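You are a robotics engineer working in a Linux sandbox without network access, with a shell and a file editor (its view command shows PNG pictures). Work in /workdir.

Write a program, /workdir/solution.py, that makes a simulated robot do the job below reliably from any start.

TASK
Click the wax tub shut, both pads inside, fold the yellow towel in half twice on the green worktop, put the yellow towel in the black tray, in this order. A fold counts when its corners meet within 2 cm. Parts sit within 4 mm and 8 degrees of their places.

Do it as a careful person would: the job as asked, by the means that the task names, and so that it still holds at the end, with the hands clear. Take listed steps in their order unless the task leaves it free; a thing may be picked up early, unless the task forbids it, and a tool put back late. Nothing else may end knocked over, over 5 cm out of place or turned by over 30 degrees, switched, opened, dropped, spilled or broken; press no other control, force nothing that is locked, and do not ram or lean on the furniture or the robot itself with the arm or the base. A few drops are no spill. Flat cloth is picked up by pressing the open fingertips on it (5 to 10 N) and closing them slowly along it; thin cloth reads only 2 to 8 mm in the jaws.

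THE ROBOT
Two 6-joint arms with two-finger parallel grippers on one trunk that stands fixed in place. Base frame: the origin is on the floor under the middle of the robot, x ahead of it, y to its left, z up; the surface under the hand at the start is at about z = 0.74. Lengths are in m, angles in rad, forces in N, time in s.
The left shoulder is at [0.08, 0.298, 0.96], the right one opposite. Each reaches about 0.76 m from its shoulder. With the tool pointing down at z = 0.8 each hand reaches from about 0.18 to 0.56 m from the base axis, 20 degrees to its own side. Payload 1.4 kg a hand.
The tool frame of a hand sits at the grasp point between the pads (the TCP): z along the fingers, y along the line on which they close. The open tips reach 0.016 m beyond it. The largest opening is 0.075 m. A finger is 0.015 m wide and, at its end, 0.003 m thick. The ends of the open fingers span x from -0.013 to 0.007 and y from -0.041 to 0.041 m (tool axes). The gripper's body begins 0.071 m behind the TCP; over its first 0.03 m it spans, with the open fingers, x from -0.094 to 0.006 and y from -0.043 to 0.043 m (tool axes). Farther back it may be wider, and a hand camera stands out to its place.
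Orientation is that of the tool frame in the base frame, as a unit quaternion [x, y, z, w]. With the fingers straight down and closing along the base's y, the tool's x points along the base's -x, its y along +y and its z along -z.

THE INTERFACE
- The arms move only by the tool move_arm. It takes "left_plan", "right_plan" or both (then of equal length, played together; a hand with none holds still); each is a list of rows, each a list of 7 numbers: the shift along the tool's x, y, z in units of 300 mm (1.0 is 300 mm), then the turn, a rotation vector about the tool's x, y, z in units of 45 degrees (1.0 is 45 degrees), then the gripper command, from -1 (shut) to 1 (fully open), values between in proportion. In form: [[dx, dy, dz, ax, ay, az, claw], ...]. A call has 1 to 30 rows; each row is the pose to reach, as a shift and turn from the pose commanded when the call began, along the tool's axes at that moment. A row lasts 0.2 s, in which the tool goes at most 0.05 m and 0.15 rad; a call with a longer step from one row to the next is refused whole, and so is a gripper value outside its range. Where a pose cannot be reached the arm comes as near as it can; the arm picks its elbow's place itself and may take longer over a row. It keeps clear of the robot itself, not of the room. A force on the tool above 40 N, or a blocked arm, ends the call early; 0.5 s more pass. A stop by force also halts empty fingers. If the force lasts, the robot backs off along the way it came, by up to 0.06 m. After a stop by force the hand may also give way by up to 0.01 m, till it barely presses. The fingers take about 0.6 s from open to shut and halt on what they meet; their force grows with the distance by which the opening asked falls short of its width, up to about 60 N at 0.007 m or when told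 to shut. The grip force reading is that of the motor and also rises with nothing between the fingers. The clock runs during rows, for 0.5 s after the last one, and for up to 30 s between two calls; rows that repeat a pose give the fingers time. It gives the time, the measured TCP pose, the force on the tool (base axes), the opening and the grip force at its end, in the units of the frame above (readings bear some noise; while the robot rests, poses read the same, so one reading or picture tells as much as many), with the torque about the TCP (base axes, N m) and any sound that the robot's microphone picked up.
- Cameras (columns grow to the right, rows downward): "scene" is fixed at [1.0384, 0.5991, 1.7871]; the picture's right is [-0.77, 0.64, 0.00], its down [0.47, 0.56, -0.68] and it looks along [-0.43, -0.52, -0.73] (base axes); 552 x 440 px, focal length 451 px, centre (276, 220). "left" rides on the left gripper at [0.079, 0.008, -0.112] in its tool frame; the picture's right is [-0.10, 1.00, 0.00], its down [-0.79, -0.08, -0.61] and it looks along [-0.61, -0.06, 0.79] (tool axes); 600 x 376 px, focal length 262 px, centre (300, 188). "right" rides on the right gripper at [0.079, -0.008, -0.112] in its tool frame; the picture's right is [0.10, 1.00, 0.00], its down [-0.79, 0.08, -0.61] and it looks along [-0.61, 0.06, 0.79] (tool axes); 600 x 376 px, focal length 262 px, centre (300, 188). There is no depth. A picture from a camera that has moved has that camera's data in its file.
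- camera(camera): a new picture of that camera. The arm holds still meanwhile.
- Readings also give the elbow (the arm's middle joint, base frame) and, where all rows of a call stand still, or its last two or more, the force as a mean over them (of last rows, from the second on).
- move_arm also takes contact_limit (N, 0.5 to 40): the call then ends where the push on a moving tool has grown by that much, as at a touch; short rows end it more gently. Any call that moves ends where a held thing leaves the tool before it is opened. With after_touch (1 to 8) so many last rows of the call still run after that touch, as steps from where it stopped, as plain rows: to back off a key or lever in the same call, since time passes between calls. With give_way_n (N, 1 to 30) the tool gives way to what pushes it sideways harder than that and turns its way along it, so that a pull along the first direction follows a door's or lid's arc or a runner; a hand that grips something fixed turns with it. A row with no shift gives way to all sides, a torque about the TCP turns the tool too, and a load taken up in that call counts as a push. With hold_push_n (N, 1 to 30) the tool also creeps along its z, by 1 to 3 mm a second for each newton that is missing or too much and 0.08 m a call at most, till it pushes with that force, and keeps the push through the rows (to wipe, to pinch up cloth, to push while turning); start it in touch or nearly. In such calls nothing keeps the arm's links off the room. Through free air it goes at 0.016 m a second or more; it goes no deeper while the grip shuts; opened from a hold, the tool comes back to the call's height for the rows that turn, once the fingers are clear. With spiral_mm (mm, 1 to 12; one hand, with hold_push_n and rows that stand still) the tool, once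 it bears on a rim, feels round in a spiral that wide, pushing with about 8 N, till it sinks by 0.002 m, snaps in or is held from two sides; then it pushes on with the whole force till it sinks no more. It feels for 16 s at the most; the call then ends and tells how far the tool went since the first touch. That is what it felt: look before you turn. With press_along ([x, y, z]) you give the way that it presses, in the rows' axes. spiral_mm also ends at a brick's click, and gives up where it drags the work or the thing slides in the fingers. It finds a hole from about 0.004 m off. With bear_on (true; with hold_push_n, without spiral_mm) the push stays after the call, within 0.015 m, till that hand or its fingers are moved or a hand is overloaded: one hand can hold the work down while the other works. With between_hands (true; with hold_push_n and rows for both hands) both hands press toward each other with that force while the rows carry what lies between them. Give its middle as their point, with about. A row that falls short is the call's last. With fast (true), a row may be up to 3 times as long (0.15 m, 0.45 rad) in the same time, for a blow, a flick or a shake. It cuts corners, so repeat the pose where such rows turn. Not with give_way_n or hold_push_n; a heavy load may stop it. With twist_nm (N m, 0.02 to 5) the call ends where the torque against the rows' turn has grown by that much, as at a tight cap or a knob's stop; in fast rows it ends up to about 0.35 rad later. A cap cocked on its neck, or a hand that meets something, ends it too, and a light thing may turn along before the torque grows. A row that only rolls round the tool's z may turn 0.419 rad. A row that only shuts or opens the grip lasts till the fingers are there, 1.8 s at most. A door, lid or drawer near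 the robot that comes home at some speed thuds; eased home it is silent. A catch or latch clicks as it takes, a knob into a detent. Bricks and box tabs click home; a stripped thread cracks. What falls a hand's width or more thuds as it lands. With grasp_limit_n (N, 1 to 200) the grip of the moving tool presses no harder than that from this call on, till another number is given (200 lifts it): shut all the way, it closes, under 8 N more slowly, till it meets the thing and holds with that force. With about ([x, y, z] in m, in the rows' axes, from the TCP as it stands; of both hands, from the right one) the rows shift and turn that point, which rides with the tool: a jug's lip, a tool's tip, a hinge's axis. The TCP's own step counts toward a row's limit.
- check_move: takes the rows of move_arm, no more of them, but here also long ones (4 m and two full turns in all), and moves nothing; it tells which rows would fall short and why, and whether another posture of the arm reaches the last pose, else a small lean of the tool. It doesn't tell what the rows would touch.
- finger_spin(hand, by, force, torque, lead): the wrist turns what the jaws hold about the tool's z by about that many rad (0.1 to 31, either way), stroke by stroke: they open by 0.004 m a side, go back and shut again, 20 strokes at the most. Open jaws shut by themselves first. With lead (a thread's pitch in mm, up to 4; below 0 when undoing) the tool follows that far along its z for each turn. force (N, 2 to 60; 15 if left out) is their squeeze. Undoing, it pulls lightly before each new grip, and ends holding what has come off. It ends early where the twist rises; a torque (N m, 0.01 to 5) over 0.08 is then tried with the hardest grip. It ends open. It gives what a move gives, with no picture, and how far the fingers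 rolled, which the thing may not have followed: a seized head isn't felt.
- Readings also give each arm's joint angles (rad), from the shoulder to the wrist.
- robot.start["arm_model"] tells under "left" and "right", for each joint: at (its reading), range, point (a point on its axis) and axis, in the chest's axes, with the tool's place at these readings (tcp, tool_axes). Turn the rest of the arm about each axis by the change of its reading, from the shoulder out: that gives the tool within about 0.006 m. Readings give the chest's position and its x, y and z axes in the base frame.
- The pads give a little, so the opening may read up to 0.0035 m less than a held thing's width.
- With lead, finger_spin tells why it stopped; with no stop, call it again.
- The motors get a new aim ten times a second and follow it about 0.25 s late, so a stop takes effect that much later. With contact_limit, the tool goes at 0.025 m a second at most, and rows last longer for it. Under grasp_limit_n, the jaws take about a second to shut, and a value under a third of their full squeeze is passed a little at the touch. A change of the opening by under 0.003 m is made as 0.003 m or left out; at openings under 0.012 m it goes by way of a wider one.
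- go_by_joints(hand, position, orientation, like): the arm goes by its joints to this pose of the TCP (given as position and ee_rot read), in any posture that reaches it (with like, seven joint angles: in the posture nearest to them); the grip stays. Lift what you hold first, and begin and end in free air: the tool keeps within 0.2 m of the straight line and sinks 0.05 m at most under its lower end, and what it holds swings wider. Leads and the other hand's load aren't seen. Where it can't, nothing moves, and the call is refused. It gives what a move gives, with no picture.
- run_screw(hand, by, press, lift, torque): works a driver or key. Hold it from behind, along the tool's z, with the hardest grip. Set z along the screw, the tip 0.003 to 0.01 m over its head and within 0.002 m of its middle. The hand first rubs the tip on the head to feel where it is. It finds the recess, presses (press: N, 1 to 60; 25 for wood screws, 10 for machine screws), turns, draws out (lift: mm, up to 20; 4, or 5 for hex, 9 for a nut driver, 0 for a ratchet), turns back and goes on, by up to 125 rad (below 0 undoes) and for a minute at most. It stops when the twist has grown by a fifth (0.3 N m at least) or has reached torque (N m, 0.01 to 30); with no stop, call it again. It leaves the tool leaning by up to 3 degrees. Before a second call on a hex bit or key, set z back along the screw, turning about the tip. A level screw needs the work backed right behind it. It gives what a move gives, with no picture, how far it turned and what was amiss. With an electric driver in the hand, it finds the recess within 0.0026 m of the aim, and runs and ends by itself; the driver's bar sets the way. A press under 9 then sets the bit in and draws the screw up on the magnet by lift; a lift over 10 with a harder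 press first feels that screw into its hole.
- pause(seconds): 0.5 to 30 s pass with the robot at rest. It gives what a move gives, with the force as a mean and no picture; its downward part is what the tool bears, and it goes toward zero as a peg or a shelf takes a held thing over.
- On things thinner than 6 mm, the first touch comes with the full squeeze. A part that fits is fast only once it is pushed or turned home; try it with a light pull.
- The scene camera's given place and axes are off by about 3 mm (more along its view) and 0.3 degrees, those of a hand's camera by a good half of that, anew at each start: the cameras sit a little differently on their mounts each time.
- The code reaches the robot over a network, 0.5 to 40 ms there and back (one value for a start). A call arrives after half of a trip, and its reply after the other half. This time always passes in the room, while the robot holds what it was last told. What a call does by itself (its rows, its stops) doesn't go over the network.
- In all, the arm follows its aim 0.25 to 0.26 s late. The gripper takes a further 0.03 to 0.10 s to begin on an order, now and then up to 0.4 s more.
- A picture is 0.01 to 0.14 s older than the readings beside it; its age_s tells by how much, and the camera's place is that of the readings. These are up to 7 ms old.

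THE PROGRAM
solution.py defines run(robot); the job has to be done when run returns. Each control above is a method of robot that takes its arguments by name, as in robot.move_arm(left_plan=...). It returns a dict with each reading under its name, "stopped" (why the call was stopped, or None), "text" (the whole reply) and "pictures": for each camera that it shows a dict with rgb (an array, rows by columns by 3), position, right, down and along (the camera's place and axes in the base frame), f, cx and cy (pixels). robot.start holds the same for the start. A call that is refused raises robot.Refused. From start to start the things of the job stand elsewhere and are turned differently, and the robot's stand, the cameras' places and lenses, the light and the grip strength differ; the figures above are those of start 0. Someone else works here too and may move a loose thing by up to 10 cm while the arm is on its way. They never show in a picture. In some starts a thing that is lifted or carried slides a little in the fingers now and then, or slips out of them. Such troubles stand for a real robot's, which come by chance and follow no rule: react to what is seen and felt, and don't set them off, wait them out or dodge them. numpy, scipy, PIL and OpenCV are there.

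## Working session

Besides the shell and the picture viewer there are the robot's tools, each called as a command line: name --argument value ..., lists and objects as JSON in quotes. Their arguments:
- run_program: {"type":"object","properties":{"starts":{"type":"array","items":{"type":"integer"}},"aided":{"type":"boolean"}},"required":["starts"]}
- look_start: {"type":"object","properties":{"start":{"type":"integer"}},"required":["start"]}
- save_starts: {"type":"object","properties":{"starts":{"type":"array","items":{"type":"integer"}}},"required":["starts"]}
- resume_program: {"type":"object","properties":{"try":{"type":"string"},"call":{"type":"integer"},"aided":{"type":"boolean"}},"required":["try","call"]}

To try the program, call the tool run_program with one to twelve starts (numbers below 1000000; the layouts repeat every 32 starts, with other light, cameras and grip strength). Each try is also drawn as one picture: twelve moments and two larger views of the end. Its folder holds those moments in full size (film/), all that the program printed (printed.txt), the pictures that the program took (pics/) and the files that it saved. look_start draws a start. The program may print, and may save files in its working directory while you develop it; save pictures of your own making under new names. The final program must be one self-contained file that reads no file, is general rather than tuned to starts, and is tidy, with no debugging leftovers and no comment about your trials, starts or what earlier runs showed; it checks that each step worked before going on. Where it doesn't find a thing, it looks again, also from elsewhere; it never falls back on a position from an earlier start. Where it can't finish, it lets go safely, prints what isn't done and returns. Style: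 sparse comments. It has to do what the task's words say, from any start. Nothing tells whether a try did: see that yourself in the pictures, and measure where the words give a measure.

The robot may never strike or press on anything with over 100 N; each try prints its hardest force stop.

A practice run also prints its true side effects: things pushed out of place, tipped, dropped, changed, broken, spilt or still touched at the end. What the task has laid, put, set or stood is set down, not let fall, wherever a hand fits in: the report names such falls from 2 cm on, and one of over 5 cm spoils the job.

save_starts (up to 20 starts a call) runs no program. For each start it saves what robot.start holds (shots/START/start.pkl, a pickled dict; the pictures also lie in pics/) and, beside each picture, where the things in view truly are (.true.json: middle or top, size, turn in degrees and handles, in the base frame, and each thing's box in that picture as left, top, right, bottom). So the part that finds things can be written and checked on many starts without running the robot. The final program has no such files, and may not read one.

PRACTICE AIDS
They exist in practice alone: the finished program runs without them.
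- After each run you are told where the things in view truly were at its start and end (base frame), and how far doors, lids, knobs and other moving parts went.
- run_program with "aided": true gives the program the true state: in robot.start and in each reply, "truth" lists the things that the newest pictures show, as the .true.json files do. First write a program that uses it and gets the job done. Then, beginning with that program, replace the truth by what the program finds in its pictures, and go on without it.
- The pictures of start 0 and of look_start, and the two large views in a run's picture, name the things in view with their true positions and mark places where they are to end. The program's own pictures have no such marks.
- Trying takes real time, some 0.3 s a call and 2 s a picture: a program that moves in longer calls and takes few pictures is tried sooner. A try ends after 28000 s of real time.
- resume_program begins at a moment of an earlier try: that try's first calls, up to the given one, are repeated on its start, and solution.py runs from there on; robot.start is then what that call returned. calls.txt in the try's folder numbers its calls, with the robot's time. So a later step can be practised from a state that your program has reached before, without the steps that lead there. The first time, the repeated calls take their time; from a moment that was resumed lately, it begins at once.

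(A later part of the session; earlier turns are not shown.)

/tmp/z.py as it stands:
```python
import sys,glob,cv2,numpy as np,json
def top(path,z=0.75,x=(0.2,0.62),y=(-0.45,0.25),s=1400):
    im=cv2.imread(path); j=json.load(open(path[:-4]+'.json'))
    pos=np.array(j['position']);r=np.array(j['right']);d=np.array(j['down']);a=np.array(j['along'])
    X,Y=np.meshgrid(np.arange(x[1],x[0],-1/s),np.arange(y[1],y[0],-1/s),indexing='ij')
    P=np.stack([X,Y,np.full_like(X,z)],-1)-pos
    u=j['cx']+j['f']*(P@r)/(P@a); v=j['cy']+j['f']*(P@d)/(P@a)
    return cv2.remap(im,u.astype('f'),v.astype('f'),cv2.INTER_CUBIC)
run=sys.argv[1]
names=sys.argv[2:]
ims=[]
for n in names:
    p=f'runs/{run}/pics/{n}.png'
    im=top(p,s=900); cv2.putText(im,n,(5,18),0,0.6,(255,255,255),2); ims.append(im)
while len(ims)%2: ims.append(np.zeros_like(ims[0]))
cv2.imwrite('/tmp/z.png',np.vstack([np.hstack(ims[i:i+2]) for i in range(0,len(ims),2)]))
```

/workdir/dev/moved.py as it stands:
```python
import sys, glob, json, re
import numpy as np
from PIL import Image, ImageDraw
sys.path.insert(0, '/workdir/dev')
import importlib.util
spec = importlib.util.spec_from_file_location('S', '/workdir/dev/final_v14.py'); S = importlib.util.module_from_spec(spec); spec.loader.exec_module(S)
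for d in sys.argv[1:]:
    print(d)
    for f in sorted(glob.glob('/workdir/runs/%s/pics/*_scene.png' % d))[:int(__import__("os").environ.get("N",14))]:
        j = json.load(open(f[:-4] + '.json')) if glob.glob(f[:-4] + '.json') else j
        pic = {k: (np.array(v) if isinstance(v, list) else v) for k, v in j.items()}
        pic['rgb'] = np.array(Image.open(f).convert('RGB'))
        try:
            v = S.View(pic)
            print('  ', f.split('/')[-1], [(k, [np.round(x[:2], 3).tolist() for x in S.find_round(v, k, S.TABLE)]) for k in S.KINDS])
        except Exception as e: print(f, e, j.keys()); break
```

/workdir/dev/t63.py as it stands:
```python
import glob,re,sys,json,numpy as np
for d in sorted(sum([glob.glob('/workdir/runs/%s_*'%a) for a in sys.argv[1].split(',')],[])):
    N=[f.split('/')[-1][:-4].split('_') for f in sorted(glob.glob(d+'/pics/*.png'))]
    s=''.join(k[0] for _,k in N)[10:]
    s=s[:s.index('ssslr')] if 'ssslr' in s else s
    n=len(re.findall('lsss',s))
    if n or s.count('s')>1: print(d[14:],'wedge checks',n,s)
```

View /tmp/z.png

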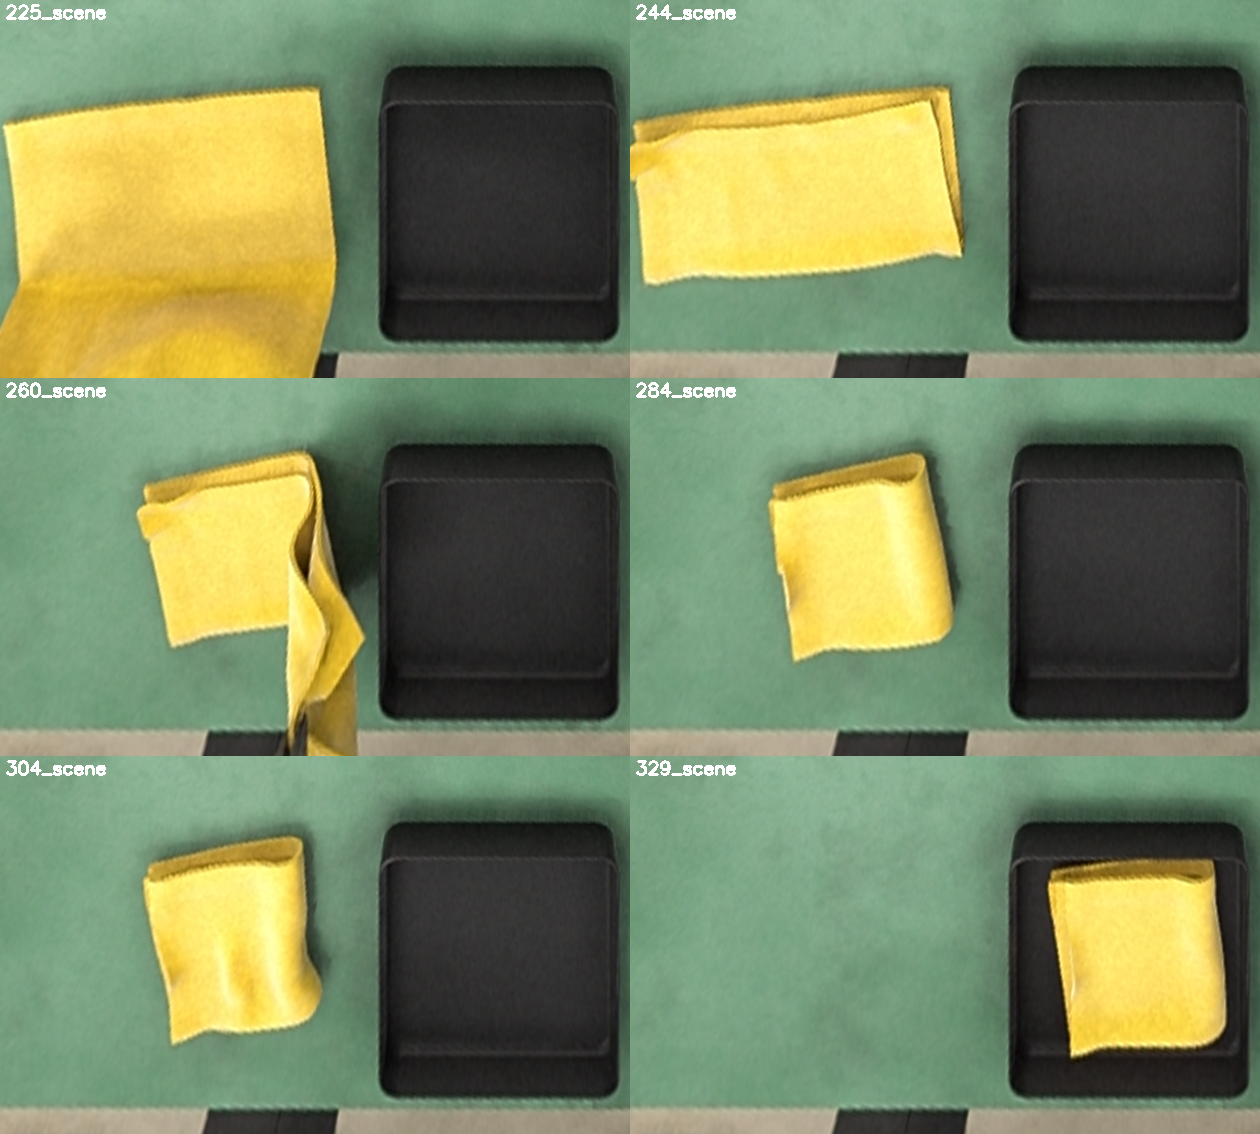

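```bash
cd /workdir && ls runs/183_start1201/pics/*scene.png | xargs -n1 basename | tr '\n' ' '; echo; ls runs/183_start1201/pics/*.png | xargs -n1 basename | tr '\n' ' '; echo; ls runs/183_start1198/pics/*.png | xargs -n1 basename | tr '\n' ' '; python3 dev/t63.py 183; python3 dev/moved.py 183_start1198
```

```text
000_scene.png 001_scene.png 147_scene.png 206_scene.png 207_scene.png 208_scene.png 233_scene.png 234_scene.png 251_scene.png 252_scene.png 253_scene.png 269_scene.png 270_scene.png 291_scene.png 292_scene.png 308_scene.png 310_scene.png 312_scene.png 316_scene.png 317_scene.png 
000_left.png 000_right.png 000_scene.png 001_scene.png 002_left.png 003_right.png 006_left.png 007_right.png 011_left.png 012_right.png 016_left.png 017_right.png 022_left.png 026_left.png 029_left.png 033_left.png 043_left.png 047_left.png 050_left.png 061_left.png 067_left.png 077_left.png 080_left.png 084_left.png 092_left.png 096_left.png 099_left.png 110_left.png 116_left.png 125_left.png 128_left.png 132_left.png 139_left.png 142_left.png 147_scene.png 150_left.png 157_left.png 160_left.png 163_left.png 175_left.png 178_left.png 182_left.png 195_left.png 204_left.png 206_scene.png 207_scene.png 208_scene.png 211_left.png 212_right.png 215_left.png 216_right.png 233_scene.png 234_scene.png 237_left.png 238_right.png 244_left.png 245_right.png 251_scene.png 252_scene.png 253_scene.png 256_right.png 259_right.png 269_scene.png 270_scene.png 273_right.png 279_right.png 287_right.png 291_scene.png 292_scene.png 295_right.png 298_right.png 308_scene.png 310_scene.png 312_scene.png 316_scene.png 317_scene.png 
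000_left.png 000_right.png 000_scene.png 001_scene.png 002_left.png 003_right.png 006_left.png 007_right.png 011_left.png 012_right.png 016_left.png 017_right.png 022_left.png 023_scene.png 027_left.png 030_left.png 034_left.png 037_left.png 045_left.png 049_left.png 052_left.png 064_left.png 070_left.png 090_left.png 093_left.png 097_left.png 106_left.png 109_left.png 113_left.png 127_left.png 133_left.png 148_left.png 152_left.png 155_left.png 162_left.png 166_left.png 170_left.png 182_left.png 191_left.png 193_scene.png 194_scene.png 195_scene.png 198_left.png 199_right.png 202_left.png 203_right.png 216_scene.png 217_scene.png 220_left.png 221_right.png 225_left.png 226_right.png 232_scene.png 233_scene.png 234_scene.png 237_right.png 240_right.png 250_scene.png 251_scene.png 254_right.png 258_right.png 263_scene.png 264_scene.png 267_right.png 270_right.png 279_scene.png 281_scene.png 283_scene.png 287_scene.png 288_scene.png 183_start1191 wedge checks 0 lrlllllssllllllllllllsllllllllllllllllll
183_start1193 wedge checks 0 lrlllllllllllllsslllllllllllllllll
183_start1194 wedge checks 0 lrlllllllllllllllllllllsslllllllll
183_start1199 wedge checks 1 lrllllllllllllllllllllllllsssslllllslsllll
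183_start1200 wedge checks 0 lrlllllllllllslllllsslllllllllllllllll
183_start1221 wedge checks 0 lrlllllllllllllllllllllsslllllllll
183_start1198
   000_scene.png [('pad', [[0.463, 0.358], [0.292, 0.196]]), ('lid', [[0.322, 0.316]]), ('tub', [[0.497, 0.207]])]
   001_scene.png [('pad', [[0.292, 0.196], [0.463, 0.358]]), ('lid', [[0.322, 0.316]]), ('tub', [[0.497, 0.207]])]
   023_scene.png [('pad', [[0.292, 0.196]]), ('lid', [[0.322, 0.316]]), ('tub', [[0.576, 0.247]])]
   193_scene.png [('pad', []), ('lid', [[0.545, 0.297]]), ('tub', [[0.571, 0.255]])]
   194_scene.png [('pad', []), ('lid', [[0.545, 0.297]]), ('tub', [[0.571, 0.255]])]
   195_scene.png [('pad', []), ('lid', [[0.545, 0.297]]), ('tub', [[0.571, 0.255]])]
   216_scene.png [('pad', []), ('lid', [[0.545, 0.297]]), ('tub', [[0.571, 0.255]])]
   217_scene.png [('pad', []), ('lid', [[0.545, 0.297]]), ('tub', [[0.571, 0.255]])]
   232_scene.png [('pad', []), ('lid', [[0.545, 0.297]]), ('tub', [[0.571, 0.255]])]
   233_scene.png [('pad', []), ('lid', [[0.545, 0.297]]), ('tub', [[0.571, 0.255]])]
   234_scene.png [('pad', []), ('lid', [[0.545, 0.297]]), ('tub', [[0.571, 0.255]])]
   250_scene.png [('pad', []), ('lid', [[0.545, 0.297]]), ('tub', [[0.571, 0.255]])]
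   251_scene.png [('pad', []), ('lid', [[0.545, 0.297]]), ('tub', [[0.571, 0.255]])]
   263_scene.png [('pad', []), ('lid', [[0.545, 0.297]]), ('tub', [[0.571, 0.255]])]
```

View /workdir/runs/183_start1198/film.png

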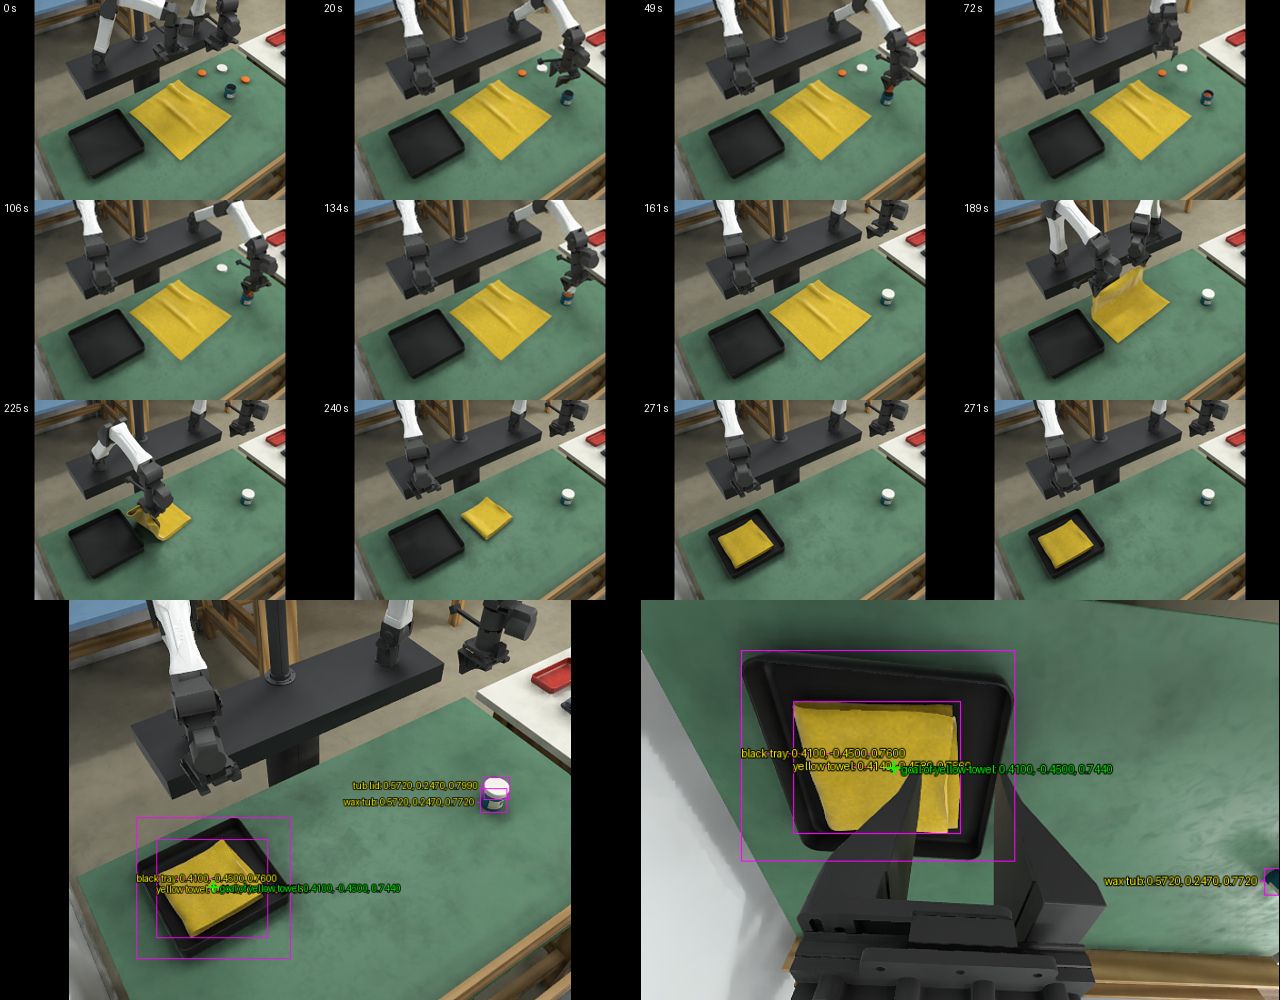

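```bash
cd /workdir && sed -i 's/x=(0.2,0.62),y=(-0.45,0.25)/x=(0.2,0.62),y=(-0.55,0.15)/' /tmp/z.py && python3 /tmp/z.py 183_start1201 233_scene 253_scene 269_scene 292_scene 308_scene 317_scene
```

```text
(no output)
```

View /tmp/z.png

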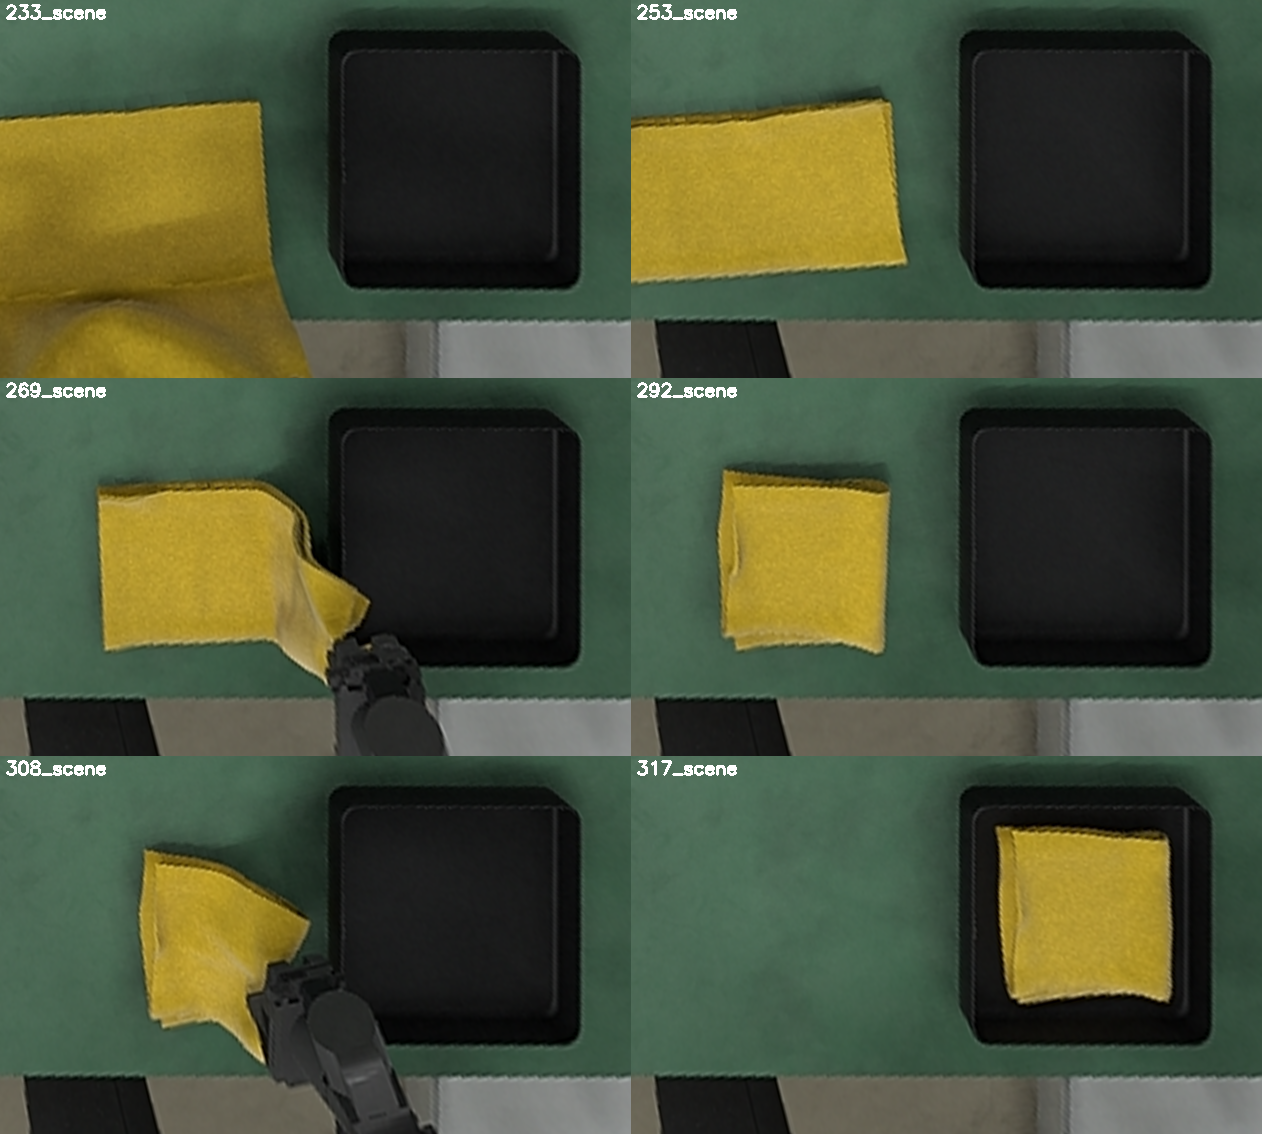

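View /workdir/runs/183_start1201/film.png

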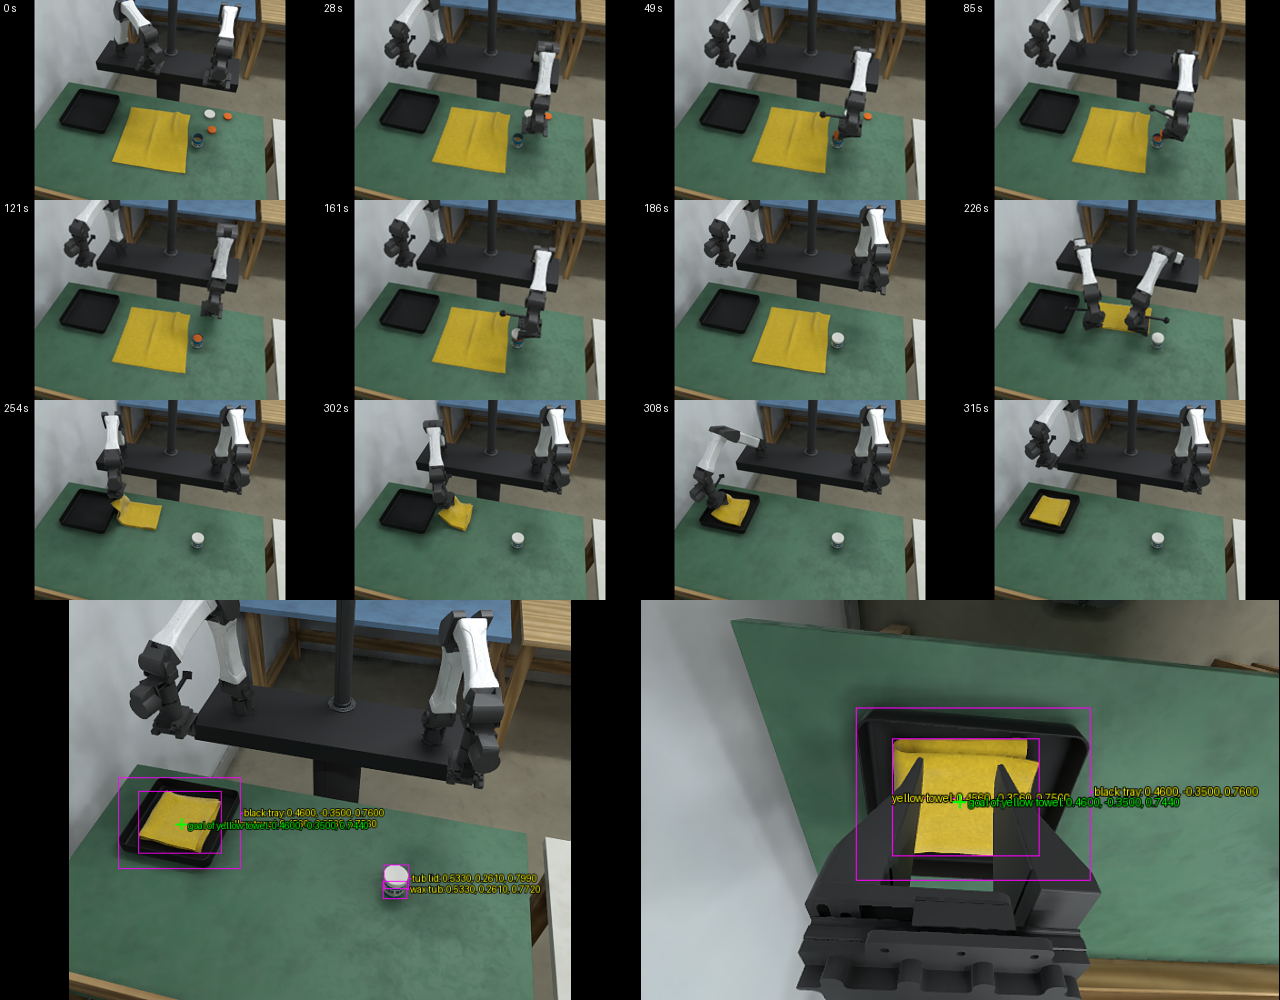

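```bash
cd /workdir && cat src/b_vision.py | sed -n 1,411p
```

```text
def chroma(rgb):
    f = np.log(np.maximum(rgb, 0) + 8.0)
    return np.stack([f[..., 0] - f[..., 1], f[..., 2] - f[..., 1], f[..., 1]], -1)


def is_colour(kind, tone):
    """tone: log red/green, log blue/green and log brightness, each less that of the worktop."""
    r, b, light = tone[..., 0], tone[..., 1], tone[..., 2]
    if kind == "green":
        return (np.abs(r) < 0.16) & (np.abs(b) < 0.14)
    if kind == "pad":
        return (r > 0.64) & (b < 0.05)
    if kind == "towel":
        return (r > 0.22) & (r < 0.64) & (b < -0.15) & (light > -0.7)
    if kind == "lid":
        return (r > 0.14) & (r < 0.5) & (b > 0.02) & (b < 0.35) & (light > -0.65)
    if kind == "white":
        return is_colour("lid", tone) & (light > 0.15)
    if kind == "tub":
        return (b - r > 0.42) & (b > 0.15)
    return (r > 0.1) & (r < 0.6) & (b > 0.03) & (light < -0.65)


class View:
    """One picture, with its camera's corrected pose."""

    def __init__(self, picture, arm=None, scene_fix=np.zeros(6)):
        self.rgb = picture["rgb"].astype(np.float32)
        self.f, self.centre = picture["f"], np.array([picture["cx"], picture["cy"]]) - 0.5
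        self.arm = arm
        p = np.array(picture["position"], float)
        R = Rotation.from_matrix(np.c_[picture["right"], picture["down"], picture["along"]]).as_matrix()
        if arm:
            hand_p, hand_R, _ = arm.chain(arm.motor)
            self.q, p, R = arm.q, hand_R.T @ (p - hand_p) - TIP, hand_R.T @ R
        self.mount = (p, R)
        self.aim(scene_fix)
        tone = chroma(cv2.GaussianBlur(self.rgb, (0, 0), 0.8))
        greenish = tone[(tone[..., 0] < -0.08) & (tone[..., 1] < -0.05) & (tone[..., 2] > 3.9)]
        self.green = np.median(greenish, 0) if len(greenish) > 300 else np.array([-0.3, -0.2, 4.8])
        self.tone = tone - self.green

    def aim(self, scene_fix):
        p, R = self.mount
        if self.arm:
            hand_p, hand_R, _ = self.arm.fk(self.q)
            self.p, self.R = hand_p + hand_R @ p, hand_R @ R
        else:
            self.p, self.R = p + scene_fix[:3], rot(scene_fix[3:]) @ R

    def pixel(self, points):
        d = (np.asarray(points) - self.p) @ self.R
        return self.centre + self.f * d[..., :2] / np.maximum(d[..., 2:], 1e-3)

    def ray(self, pixels):
        d = (np.asarray(pixels, float) - self.centre) / self.f
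        return np.concatenate([d, np.ones_like(d[..., :1])], -1) @ self.R.T

    def place(self, pixels, z):
        d = self.ray(pixels)
        return self.p + d * (z - self.p[2]) / np.minimum(d[..., 2:], -1e-3)

    def mask(self, kind):
        return is_colour(kind, self.tone).astype(np.uint8)

    def bare(self, shape):
        """The share of a shape in the picture that shows only worktop or towel."""
        tone = self.tone[shape > 0]
        return np.mean(is_colour("green", tone) | is_colour("towel", tone)) if len(tone) > 30 else 0.0

    def towel_mask(self, least=200):
        """Yellow patches within the arms' range; wood is redder and darker."""
        mask = cv2.morphologyEx(self.mask("towel"), cv2.MORPH_OPEN, np.ones((3, 3), np.uint8))
        count, labels, stats, middles = cv2.connectedComponentsWithStats(mask)
        keep = np.zeros(count, np.uint8)
        for i in range(1, count):
            if stats[i, cv2.CC_STAT_AREA] > least:
                x, y, _ = self.place(middles[i], TABLE)
                r, b, light = np.median(self.tone[labels == i], 0)
                keep[i] = 0.1 < x < 0.8 and abs(y) < 0.65 and b < -0.27 and light > -0.25 and r < 0.58
        return keep[labels]

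    def edges(self, pixels, normals, reach, accept):
        """The strongest colour step along each normal whose two sides pass accept(inner, outer)."""
        t = np.arange(-reach - 3, reach + 3.01, 0.5)
        side = np.c_[-normals[:, 1], normals[:, 0]]
        profile = 0
        for k in (-1, 0, 1):
            uv = (pixels[:, None] + t[None, :, None] * normals[:, None] + k * side[:, None]).astype(np.float32)
            profile = profile + cv2.remap(self.rgb, uv[..., 0], uv[..., 1], cv2.INTER_LINEAR,
                                          borderMode=cv2.BORDER_REPLICATE) / 3
        m = np.arange(6, len(t) - 6)
        inner = (profile[:, m - 3] + profile[:, m - 4] + profile[:, m - 5]) / 3
        outer = (profile[:, m + 3] + profile[:, m + 4] + profile[:, m + 5]) / 3
        size = np.linalg.norm(outer - inner, axis=2) + 1e-6
        change = (outer - inner) / size[..., None]
        strength = ((profile[:, m + 1] - profile[:, m - 1]) * change).sum(2)
        strength *= accept(chroma(inner) - self.green, chroma(outer) - self.green)
        i, k = np.arange(len(pixels)), strength.argmax(1)
        around = profile[i[:, None], m[k][:, None] + np.arange(-4, 5)] - inner[i, k][:, None]
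        share = np.clip((around * change[i, k][:, None]).sum(2) / size[i, k][:, None], 0, 1)
        found = pixels + (t[m[k]] + 0.5 * (4.5 - share.sum(1)))[:, None] * normals
        inside = np.all((found > 3) & (found < np.array(self.rgb.shape[1::-1]) - 4), axis=1)
        return found, (strength[i, k] > 2) & inside

    def border(self, mask, accept, reach=2):
        """Sub-pixel points on a mask's outline, and their outward normals."""
        lines = [c[:, 0] for c in cv2.findContours(mask, cv2.RETR_EXTERNAL, cv2.CHAIN_APPROX_NONE)[0]]
        if not lines:
            return np.zeros((0, 2)), np.zeros((0, 2))
        along = np.vstack([np.roll(c, -3, 0) - np.roll(c, 3, 0) for c in lines]).astype(float)
        normals = np.c_[-along[:, 1], along[:, 0]] / np.maximum(np.linalg.norm(along, axis=1), 1e-6)[:, None]
        found, good = self.edges(np.vstack(lines).astype(float), normals, reach, accept)
        return found[good], normals[good]

    def outline(self, mask, inside, z):
        """Places at height z where a mask's patches meet the bare worktop, and their outward normals."""
        found, normals = self.border(mask, lambda a, b: inside(a) & is_colour("green", b))
        u, v = np.clip((found + 6 * normals).round().astype(int), 0, np.array(mask.shape[::-1]) - 1).T
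        bare = is_colour("green", self.tone[v, u])
        found, normals = found[bare], normals[bare]
        places = self.place(found, z)
        out = np.cross(self.place(found + np.c_[-normals[:, 1], normals[:, 0]], z) - places, UP)
        out *= np.sign((out * (self.place(found + normals, z) - places)).sum(1))[:, None]
        return places, out / np.maximum(np.linalg.norm(out, axis=1), 1e-9)[:, None]

    def towel_border(self, z=CLOTH, least=200):
        return self.outline(self.towel_mask(least), lambda tone: is_colour("towel", tone), z)


def fit_line(points, normal, scale):
    """Robust line n . p = d through points, starting from a normal."""
    d = np.median(points @ normal)
    for width in (4, 3, 2, 1, 1):
        weight = 1 / (1 + ((points @ normal - d) / (scale * width)) ** 2) ** 2
        middle = np.average(points, 0, weight)
        spread = ((points - middle) * weight[:, None]).T @ (points - middle)
        best = np.linalg.eigh(spread[:2, :2])[1][:, 0]
        normal = at(best * np.sign(best @ normal[:2]), 0)
        d = middle @ normal
    return normal, d


def find_corner(border, guess, normals, span=0.07, slack=0.025):
    """The corner near guess whose two edges face along normals; also the edges' true normals."""
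    places, out = border
    for _ in range(2):
        lines = []
        for n, other in (normals, normals[::-1]):
            offset = places - guess
            near = (out @ n > 0.85) & (np.abs(offset @ n) < slack) & (offset @ other < slack) & (offset @ other > -span)
            if near.sum() < 6 or np.ptp(places[near] @ other) < 0.012:
                return None
            lines.append(fit_line(places[near], n, 0.001))
        normals = [line[0] for line in lines]
        if abs(normals[0] @ normals[1]) > 0.5:
            return None
        guess = at(np.linalg.solve(np.array(normals)[:, :2], [line[1] for line in lines]), places[0, 2])
        slack = 0.008
    return guess, normals


def edge_line(border, point, normal, half=0.06, slack=0.03):
    """The stretch of outline near a point that faces along normal: its point abreast of that one, and its normal."""
    places, out = border
    along = np.cross(UP, normal)
    for slack in (slack, 0.006):
        offset = places - point
        near = (out @ normal > 0.85) & (np.abs(offset @ normal) < slack) & (np.abs(offset @ along) < half)
        if near.sum() < 10 or np.ptp(places[near] @ along) < 0.015:
            return None
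        found, d = fit_line(places[near], normal, 0.001)
        point = point + normal * (d - point @ found) / (normal @ found)
    return point, found


def rounded_edge(view, point, normal, radius, half, slack):
    """The outermost place, abreast of a point, of a rounded edge of the towel; its outline is where sight grazes it."""
    found = edge_line(view.towel_border(TABLE + radius), at(point, TABLE + radius), normal, half, slack)
    if not found:
        return None
    sight = view.p - found[0]
    return found[0] - normal * radius * (np.hypot(sight @ normal, sight[2]) / sight[2] - 1)


def towel_corners(view, z=CLOTH):
    """Near left, near right, far right and far left corner."""
    border = view.towel_border(z, 700)
    places = border[0]
    places = places[(places[:, 0] > 0.1) & (places[:, 0] < 1.0) & (np.abs(places[:, 1]) < 0.7)]
    if len(places) < 60:
        return None
    middle, size, angle = cv2.minAreaRect((places[:, :2] * 1000).astype(np.float32))
    box = np.c_[cv2.boxPoints((middle, size, angle)) / 1000, np.full(4, z)]
    yaw = (np.radians(angle) + np.pi / 4) % (np.pi / 2) - np.pi / 4
    ahead, left = way(yaw), way(yaw + np.pi / 2)
    corners = []
    for a, b in ((-ahead, left), (-ahead, -left), (ahead, -left), (ahead, left)):
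        guess = box[np.argmax(box @ (a + b))]
        found = find_corner(border, guess, [a, b], span=0.12) or find_corner(border, guess, [a, b], span=0.3)
        corners.append(found[0] if found else guess)
    return np.array(corners)


def towel_axes(corners):
    left = unit(at(corners[0] + corners[3] - corners[1] - corners[2], 0))
    return np.cross(left, UP), left


def worktop_edge(view):
    """The x of the worktop's near edge."""
    labels, stats = cv2.connectedComponentsWithStats(cv2.erode(view.mask("green"), np.ones((3, 3), np.uint8)))[1:3]
    v, u = np.nonzero(labels == 1 + np.argmax(stats[1:, cv2.CC_STAT_AREA]))
    return np.percentile(view.place(np.c_[u, v], TABLE)[:, 0], 0.3) - 0.005


def gaps(kind, foot, frame, origin, rays):
    """By how much each ray misses a round thing; zero on its silhouette."""
    o, d = (origin - foot) @ frame, rays @ frame
    slope = d[..., :2] / np.minimum(d[..., 2:], -1e-3)
    nearest = o[2] - (slope @ o[:2]) / np.maximum((slope ** 2).sum(-1), 1e-9)
    return np.min([np.linalg.norm(o[:2] + slope * (np.clip(nearest, low, high) - o[2])[..., None], axis=-1) - radius
                   for radius, low, high in SHAPES[kind]], axis=0)


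def silhouette(view, kind, foot, frame=np.eye(3)):
    mask = np.zeros(view.rgb.shape[:2], np.uint8)
    ring = np.array([way(a) for a in np.linspace(0, 2 * np.pi, 48)])
    for radius, low, high in SHAPES[kind]:
        points = foot + np.vstack([ring * radius + UP * low, ring * radius + UP * high]) @ frame.T
        if np.all((points - view.p) @ view.R[:, 2] > 0.03):
            cv2.fillConvexPoly(mask, cv2.convexHull((view.pixel(points) * 16).astype(np.int32)), 1, shift=4)
    return mask


def fit_round(view, kind, foot, frame=np.eye(3), height=1e-4, reach=8, close=False):
    """Fits a round thing's foot, whose height may be off by so much. Returns it and the share of its outline seen."""
    def accept(inner, outer):
        if kind == "mouth":
            return (outer[..., 1] - outer[..., 0] > 0.4) & (inner[..., 1] - inner[..., 0] < outer[..., 1] - outer[..., 0] - 0.15)
        ground = is_colour("green", outer) | is_colour("towel", outer)
        if kind == "tub" and not close:
            return ground & ~is_colour("green", inner) & ~is_colour("towel", inner) & ~is_colour("pad", inner)
        if kind != "tub" and close:
            ground = (~is_colour(kind, outer) | (outer[..., 2] < inner[..., 2] - 0.2)) & ~is_colour("dark", outer)
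        return ground & is_colour(kind, inner)

    guess, share = foot, 0.0
    for reach in (reach, reach // 2, 2):
        mask = silhouette(view, kind, foot, frame)
        rays = view.ray(view.border(mask, accept, reach)[0])
        if len(rays) < 12:
            return foot, 0.0
        pixel = norm(foot - view.p) / view.f

        def misfit(x):
            return np.r_[gaps(kind, x, frame, view.p, rays) / pixel, (x - guess) @ frame[:, 2] / height]

        fit = least_squares(misfit, foot, loss=robust(len(rays), reach / 4), x_scale=1e-3)
        foot = fit.x
        share = (np.abs(fit.fun[:-1]) < 1.2).sum() / (3.2 * np.sqrt(mask.sum()))
    return foot, share


def robust(count, scale):
    """Cauchy loss on the first count residuals, squares on the rest."""
    def loss(z):
        k = np.where(np.arange(len(z)) < count, 1 / scale ** 2, 1e-9)
        return np.array([np.log1p(k * z) / k, 1 / (1 + k * z), -k / (1 + k * z) ** 2])
    return loss


def find_round(view, kind, level=TABLE):
    """The feet of all such things that stand in plain view, the clearest first."""
    mask = cv2.morphologyEx(view.mask("white" if kind == "lid" else kind), cv2.MORPH_OPEN, np.ones((2, 2), np.uint8))
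    if kind == "tub":
        mask = cv2.morphologyEx(mask, cv2.MORPH_CLOSE, np.ones((5, 5), np.uint8))
    stats, middles = cv2.connectedComponentsWithStats(mask)[2:]
    found = []
    for i in 1 + np.flatnonzero(stats[1:, cv2.CC_STAT_AREA] > 15):
        foot = at(view.place(middles[i], level + 0.6 * SHAPES[kind][0][2]), level)
        if not (0.1 < foot[0] < 0.85 and -0.2 < foot[1] < 0.8):
            continue
        area = silhouette(view, kind, foot).sum()
        if (0.06 if kind == "tub" else 0.25) * area < stats[i, cv2.CC_STAT_AREA] < 2.3 * area:
            foot, share = fit_round(view, kind, foot, reach=int(np.clip(0.35 * np.sqrt(area), 4, 24)))
            found.append((share, foot))
    feet = []
    for share, foot in sorted(found, key=lambda item: -item[0]):
        if share > 0.35 and all(norm(foot - other) > 0.035 for other in feet):
            feet.append(foot)
    return feet


def filling(view, tub):
    """The height of the topmost pad's face in the open tub (0 without one), and how well a level pad fits the view."""
    v, u = np.nonzero(silhouette(view, "mouth", tub))
    orange = view.mask("pad")[v, u] > 0
    fits = [(1 - orange.mean(), 0.0)]
    for z in np.arange(0.037, 0.071, 0.002):
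        places = view.place(np.c_[u, v], tub[2] + z)[:, :2] - tub[:2]
        for shift in [np.zeros(2)] + [0.0017 * way(a)[:2] for a in np.arange(8) * np.pi / 4]:
            fits.append((np.mean((np.linalg.norm(places - shift, axis=1) < 0.0228) == orange), z))
    return max(fits)[::-1]


def calibrate(rig, views, corners):
    """Fits the arms' joint offsets and the scene camera's pose so that all views agree. Returns each arm's agreeing sightings."""
    spread = np.array([0.007, 0.007, 0.009, 0.06, 0.03, 0.03, 0.0025, 0.0025, 0.0025])
    marks = [("corner", corner) for corner in corners]
    marks += [(kind, foot) for kind in KINDS for foot in find_round(views[0], kind)]
    prior = np.r_[spread, spread, [0.004] * 3, [0.006] * 3, np.full(2 * len(marks), 0.1)]
    upright = np.array([0.0, 0.25, 1.6, 1.3, 1.57, 0.0])

    def apply(x):
        for arm, part in zip(rig.arms, (x[:9], x[9:18])):
            arm.offsets = part[:6]
            arm.shift = part[6:] + arm.chain(upright)[0] - arm.chain(upright + part[:6])[0]
        rig.scene_fix = x[18:24]
        for view in views:
            view.aim(rig.scene_fix)
        return np.array([place for _, place in marks]) + np.c_[x[24:].reshape(-1, 2), np.zeros(len(marks))]

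    def misfit(x):
        places = apply(x)
        return np.concatenate([(view.pixel(places[i]) - pixel) * weight for view, i, pixel, weight in seen] + [x / prior])

    x = np.zeros(len(prior))
    for slack in (0.06, 0.02, 0.012):
        places, seen = apply(x), []
        ahead, left = unit(places[3] - places[0]), unit(places[0] - places[1])
        for view in views:
            border = view.towel_border()
            for i, normals in enumerate(([-ahead, left], [-ahead, -left], [ahead, -left], [ahead, left])):
                found = find_corner(border, places[i], normals, 0.06 + slack, slack)
                if found:
                    blur = np.hypot(0.5, 0.002 * view.f / norm(found[0] - view.p))
                    seen.append((view, i, view.pixel(found[0]), 1 / blur))
            for kind in KINDS if slack < 0.05 else ():
                for foot in find_round(view, kind):
                    seen += [(view, i, view.pixel(foot), 1.5) for i in range(4, len(marks))
                             if marks[i][0] == kind and norm(foot - places[i]) < slack]
        x = least_squares(misfit, x, loss=robust(2 * len(seen), slack * 150), x_scale=prior, max_nfev=15).x
    errors = np.linalg.norm(misfit(x)[:2 * len(seen)].reshape(-1, 2), axis=1)
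    return [int(sum(view.arm is arm and error < 2.5 for (view, *_), error in zip(seen, errors))) for arm in rig.arms]


def peaks(values, width, count=3):
    """The places where values crowd, the densest first."""
    found = []
    while len(values) > 5 and len(found) < count:
        near = np.exp(-((values[:, None] - values) / width) ** 2)
        found.append(np.average(values, weights=near[near.sum(1).argmax()]))
        values = values[np.abs(values - found[-1]) > 3 * width]
    return found


def find_tray(view):
    """The middle and the turn of the dark square that lies on the worktop; part of it may be hidden."""
    mask = cv2.morphologyEx(view.mask("dark"), cv2.MORPH_OPEN, np.ones((3, 3), np.uint8))
    if view.arm:
        # The hand's own fingers are as dark.
        height, width = mask.shape
        cv2.fillConvexPoly(mask, np.int32([[0, 1], [0.3, 0.35], [0.7, 0.35], [1, 1]] * np.array([width, height])), 0)
    places, out = view.outline(mask, lambda tone: tone[..., 2] < -0.5, TABLE)
    # On the sides that face away from the camera the outline is the rim's.
    sight = view.p - places
    places = places + sight * (TRAY_RIM / sight[:, 2] * ((sight * out).sum(1) < 0))[:, None]
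    near = np.flatnonzero((places[:, 0] > 0.1) & (places[:, 0] < 0.85) & (places[:, 1] > -0.85) & (places[:, 1] < 0.1))
    near, options = near[::1 + len(near) // 500], []
    for turn in np.radians(np.arange(-44, 45)):
        axes = np.array([way(turn), way(turn + np.pi / 2)])
        spots, faces = places[near] @ axes.T, out[near] @ axes.T
        guesses = np.where(np.abs(faces) > 0.85, spots - np.sign(faces) * TRAY / 2, np.inf)
        for middle in product(*(peaks(column[np.isfinite(column)], 0.006) for column in guesses.T)):
            fits = np.exp(-((guesses - middle) / 0.006) ** 2) * (np.abs(spots - middle)[:, ::-1] < TRAY / 2)
            if min(np.ptp(spots[fits[:, k] > 0.5, 1 - k]) if fits[:, k].max() > 0.5 else 0 for k in (0, 1)) > 0.08:
                options.append((fits.sum(0).prod(), at(middle @ axes, TABLE), turn))
    trays = [(middle, turn) for _, middle, turn in sorted(options, key=lambda option: -option[0])[:20] if middle[0] > 0.25]
    return next((tray for tray in trays if shows_tray(view, tray)), None)


def shows_tray(view, tray):
    """Whether the view bears out that the tray lies there: no worktop shows within it."""
    middle, turn = tray
    rim = np.array([middle + UP * 0.02 + way(turn + a) * TRAY * 0.62 for a in np.radians([45, 135, 225, 315])])
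    inside = cv2.fillConvexPoly(np.zeros(view.rgb.shape[:2], np.uint8), view.pixel(rim).clip(-1e4, 1e4).astype(np.int32), 1) > 0
    return inside.any() and view.mask("green")[inside].mean() < 0.04


def follow_tray(view, tray):
    """Where the tray lies now. The arms are as dark as it is, so a big change counts only if its old place is bare."""
    now = find_tray(view) or tray
    near = norm(now[0] - tray[0]) < 0.025 and abs(now[1] - tray[1]) < 0.08
    return now if near or not shows_tray(view, tray) else tray


def beside(tray, p):
    """How far a place lies to the left of the tray."""
    middle, turn = tray
    return (p - middle) @ way(turn + np.pi / 2) - TRAY / 2


def towel_extent(view, tray):
    """How far the towel reaches from the tray's middle: its least and greatest place, ahead and to the left."""
    middle, turn = tray
    v, u = np.nonzero(view.towel_mask())
    places = (view.place(np.c_[u, v], TABLE + 0.025) - middle) @ np.array([way(turn), way(turn + np.pi / 2)]).T
    places = places[np.abs(places).max(1) < TRAY + 0.05]
    return np.percentile(places, [1, 99], axis=0) if len(places) > 300 else np.full((2, 2), np.inf)
```

```bash
cd /workdir && for r in $(ls runs | cut -d_ -f1 | sort -u | tail -50); do n=$(grep -l "TOWEL STOWED" runs/${r}_*/debug.txt 2>/dev/null | wc -l); [ $n -gt 0 ] && echo -n "$r:$n "; done; echo; cat mk.sh; cat src/f_main.py; cat dev/dbg.py; cat dev/variants.txt; cat src/f_stow.py
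```

```text
133:1 134:12 136:3 138:6 139:4 141:1 145:3 148:4 154:12 155:12 156:12 157:12 158:12 159:11 160:1 161:12 177:6 178:6 
#!/bin/sh
cd /workdir; cat src/a_core.py src/b_vision.py dev/dbg.py "$@" > solution.py; python3 -m py_compile solution.py; date


def run(robot):
    robot = Counted(robot)
    rig = Rig(robot)
    P.update(variant(robot))
    tub = Tub(rig)
    towel = Towel(rig, tub)
    left = ["shutting the tub on both pads", "the first fold", "the second fold", "laying the towel in the tray", "tuck"]
    try:
        views = survey(rig)
        if not P.get('notub'): tub.close(views)
        left.pop(0)
        for step in (towel.first_fold, towel.second_fold, towel.stow, towel.tuck_in):
            mark(rig, step.__name__, size=towel.size)
            towel.do(step)
            left.pop(0)
    except (Trouble, Again, robot.Refused) as trouble:
        print(f"Not done: {', '.join(left)} ({trouble}).")
        for release in (tub.set_down if tub.carried else towel.let_go, lambda: rig.park(rig.arms, OPEN)):
            with suppress(Trouble, Again, robot.Refused):
                release()
    save()


import pickle, time
np.set_printoptions(precision=4, suppress=True, linewidth=200)
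LOG = []
RIG = []
def mm(v): return np.round(np.asarray(v) * 1000, 1)
def debug(*a):
    with open('debug.txt', 'a') as f: print('%6.1f' % (RIG[0].reply['clock'] if RIG else 0), *a, file=f)
_take, _look, _play = Rig.take, Rig.look, Rig.play
def take(self, reply):
    RIG[:] = [self]
    _take(self, reply)
    self.truth = reply.get('truth')
    LOG.append(('move', {k: v for k, v in reply.items() if k != 'pictures'}))
    if reply['stopped']: debug('STOP', reply['stopped'])
    extra = [l for l in reply['text'].split('\n') if not l.startswith(('left_', 'right_', 'clock', 'chest', 'left joints', 'right joints', 'stopped', 'stops so far'))]
    if extra: debug('TEXT', extra)
def play(self, plans, **o):
    q0 = {a.name: a.motor for a in plans}
    r = _play(self, plans, **o)
    LOG.append(('play', {a.name: dict(q0=q0[a.name], cmd=np.array([x[0] for x in p]), q=a.motor, force=a.force) for a, p in plans.items()}, r))
    return r
def look(self, arm=None):
    name = arm.name if arm else 'scene'
    if arm and not self.rested:
        self.take(self.robot.pause(seconds=0.7)); self.rested = True
    r = self.robot.camera(camera=name)
    if 'heard' in r.get('text', ''): debug('CAMTEXT', r['text'])
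    self.truth = r.get('truth')
    v = View(r['pictures'][name], arm, self.scene_fix)
    LOG.append(('pic', name, r['pictures'][name], dict(p=v.p, R=v.R, hand=arm and (arm.p, arm.R, arm.width), fix=[(a.offsets, a.shift) for a in self.arms], scene_fix=self.scene_fix), r.get('truth'), self.reply['clock']))
    return v
Rig.take, Rig.look, Rig.play = take, look, play
def truth(rig, name):
    return [t for t in getattr(rig, 'truth', None) or [] if t['name'] == name]
def true_foot(rig, kind, near):
    T = truth(rig, {'pad': 'wax pad', 'tub': 'wax tub', 'lid': 'tub lid'}[kind])
    if not T: return ''
    t = min(T, key=lambda t: norm(np.array(t['centre']) - near))
    return 'TRUE %s tilt %s' % (mm([*t['centre'][:2], t['foot_top_z'][0]]), t['tilt'])
def show(rig, tag='', arms=None):
    s = tag
    for a in arms or rig.arms[:1]:
        s += ' | %s tip %s F %s w %.1f g %.0f' % (a.name[0], mm(a.p), a.force.round(1), a.width * 1000, rig.reply[a.name + '_grip_force'])
    debug(s)
def tw(rig, tag=''):
    t = truth(rig, 'yellow towel')
    if t:
        C = np.array(t[0]['own_corners']); debug('   TOWEL', tag, (C * 1000).round().astype(int).tolist(), t[0]['top_z'], t[0]['lies_open']); return C
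def save():
    pickle.dump(LOG, open('log.pkl', 'wb'))

LAYOUTS = [[0.304, 0.104, 0.693, -0.206], [0.344, 0.162, 0.754, -0.119], [0.322, 0.102, 0.712, -0.206], [0.281, -0.003, 0.699, -0.273], [0.281, 0.003, 0.673, -0.303], [0.25, 0.155, 0.652, -0.137], [0.381, 0.1, 0.781, -0.196], [0.272, 0.014, 0.674, -0.278], [0.32, 0.005, 0.708, -0.306], [0.3, 0.155, 0.704, -0.135], [0.315, 0.097, 0.684, -0.236], [0.306, 0.124, 0.7, -0.179], [0.289, 0.209, 0.671, -0.109], [0.38, 0.248, 0.725, -0.111], [0.256, 0.057, 0.663, -0.228], [0.287, -0.008, 0.699, -0.286], [0.258, 0.206, 0.635, -0.119], [0.351, 0.201, 0.728, -0.124], [0.271, 0.052, 0.661, -0.257], [0.394, 0.059, 0.796, -0.234], [0.264, 0.123, 0.653, -0.187], [0.256, 0.098, 0.659, -0.193], [0.233, 0.148, 0.631, -0.151], [0.313, 0.134, 0.731, -0.135], [0.25, 0.113, 0.647, -0.186], [0.319, 0.12, 0.715, -0.181], [0.254, 0.202, 0.652, -0.095], [0.297, -0.015, 0.724, -0.269], [0.223, 0.053, 0.649, -0.204], [0.27, 0.229, 0.666, -0.072], [0.264, 0.147, 0.664, -0.148], [0.361, 0.144, 0.757, -0.157]]
def which(robot):
    C = towel_corners(View(robot.start['pictures']['scene']))
    return int(np.argmin(np.linalg.norm(np.array(LAYOUTS) - np.r_[C[0, :2], C[2, :2]], axis=1)))
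class Counted:
    def __init__(self, robot, n=0): self.r, self.n, self.start, self.Refused = robot, n, robot.start, robot.Refused
    def __getattr__(self, name):
        def call(**k):
            self.n += name != 'check_move'
            return getattr(self.r, name)(**k)
        return call
def mark(rig, name, **state):
    robot, rig.robot = rig.robot, None
    pickle.dump(dict(n=robot.n, rig={k: v for k, v in rig.__dict__.items() if k not in ('left', 'right', 'arms')}, arms=[a.__dict__ for a in rig.arms], state=state), open('state_%s.pkl' % name, 'wb'))
    rig.robot = robot
    debug('MARK', name, robot.n)
def restore(robot, path):
    S = pickle.load(open(path, 'rb'))
    rig = Rig.__new__(Rig); rig.__dict__.update(S['rig'])
    rig.arms = rig.left, rig.right = Arm.__new__(Arm), Arm.__new__(Arm)
    for a, d in zip(rig.arms, S['arms']): a.__dict__.update(d)
    rig.robot = Counted(robot, S['n']); RIG[:] = [rig]
    return rig, S['state']
def shots(rig, tag, arms=None, scene=True):
    show(rig, tag, arms or rig.arms)
    for a in arms or rig.arms: rig.look(a)
    if scene: rig.look()
    return tw(rig, tag)
P = {}
def variant(robot=None, key=None):
    D = eval(open('/workdir/dev/variants.txt').read())
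    v = dict(D.get('all', {}), **D.get(which(robot) if key is None else key, {}))
    debug('VARIANT', v)
    return v
def restore_any(robot):
    import glob
    for path in sorted(glob.glob('/workdir/runs/*/state_*.pkl'))[::-1]:
        r = pickle.load(open(path, 'rb'))['rig']['reply']
        if abs(r['clock'] - robot.start['clock']) < 0.35 and norm(np.array(r['right_position']) - robot.start['right_position']) < 0.002:
            rig, state = restore(robot, path)
            debug('RESTORED', path)
            return rig, path
    raise RuntimeError('no state')
def gap_note(tub, mouth):
    rig, arm = tub.rig, tub.arm
    kind = tub.carried[0]
    if kind != 'lid': return kind
    rig.truth = rig.robot.camera(camera='left').get('truth')
    T, L = truth(rig, 'wax tub'), truth(rig, 'tub lid')
    if not (T and L): return 'lid unseen'
    fx = unit(at(-arm.R[:, 0], 0)); M = np.array([fx, np.cross(UP, fx), UP])
    true = np.array(L[0]['centre']) - T[0]['centre'] - UP * (0.032 + 0.0075)
    arc = arm.fk(arm.q)[2][:3, 1]
    return 'lid est %s true %s tilt %s/%s arc %s hand tilt %.2f F %s' % (mm(M @ (arm.p + arm.R @ tub.carried[1] - mouth + UP * 0.001)), mm(M @ true), L[0]['tilt'], T[0]['tilt'], (M @ arc / -arc[2]).round(2)[:2], tub.tilt, (M @ arm.force).round())
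{'all': dict()}


def run(robot):
    rig, path = restore_any(robot)
    P.update(variant(key=0))
    towel = Towel(rig)
    towel.size = pickle.load(open(path, 'rb'))['state']['size']
    debug([l for l in open(path.replace('state_stow.pkl', 'debug.txt')) if 'TOWEL FOLD2' in l][-1].strip())
    debug('MARK stow')
    towel.do(towel.stow)
```

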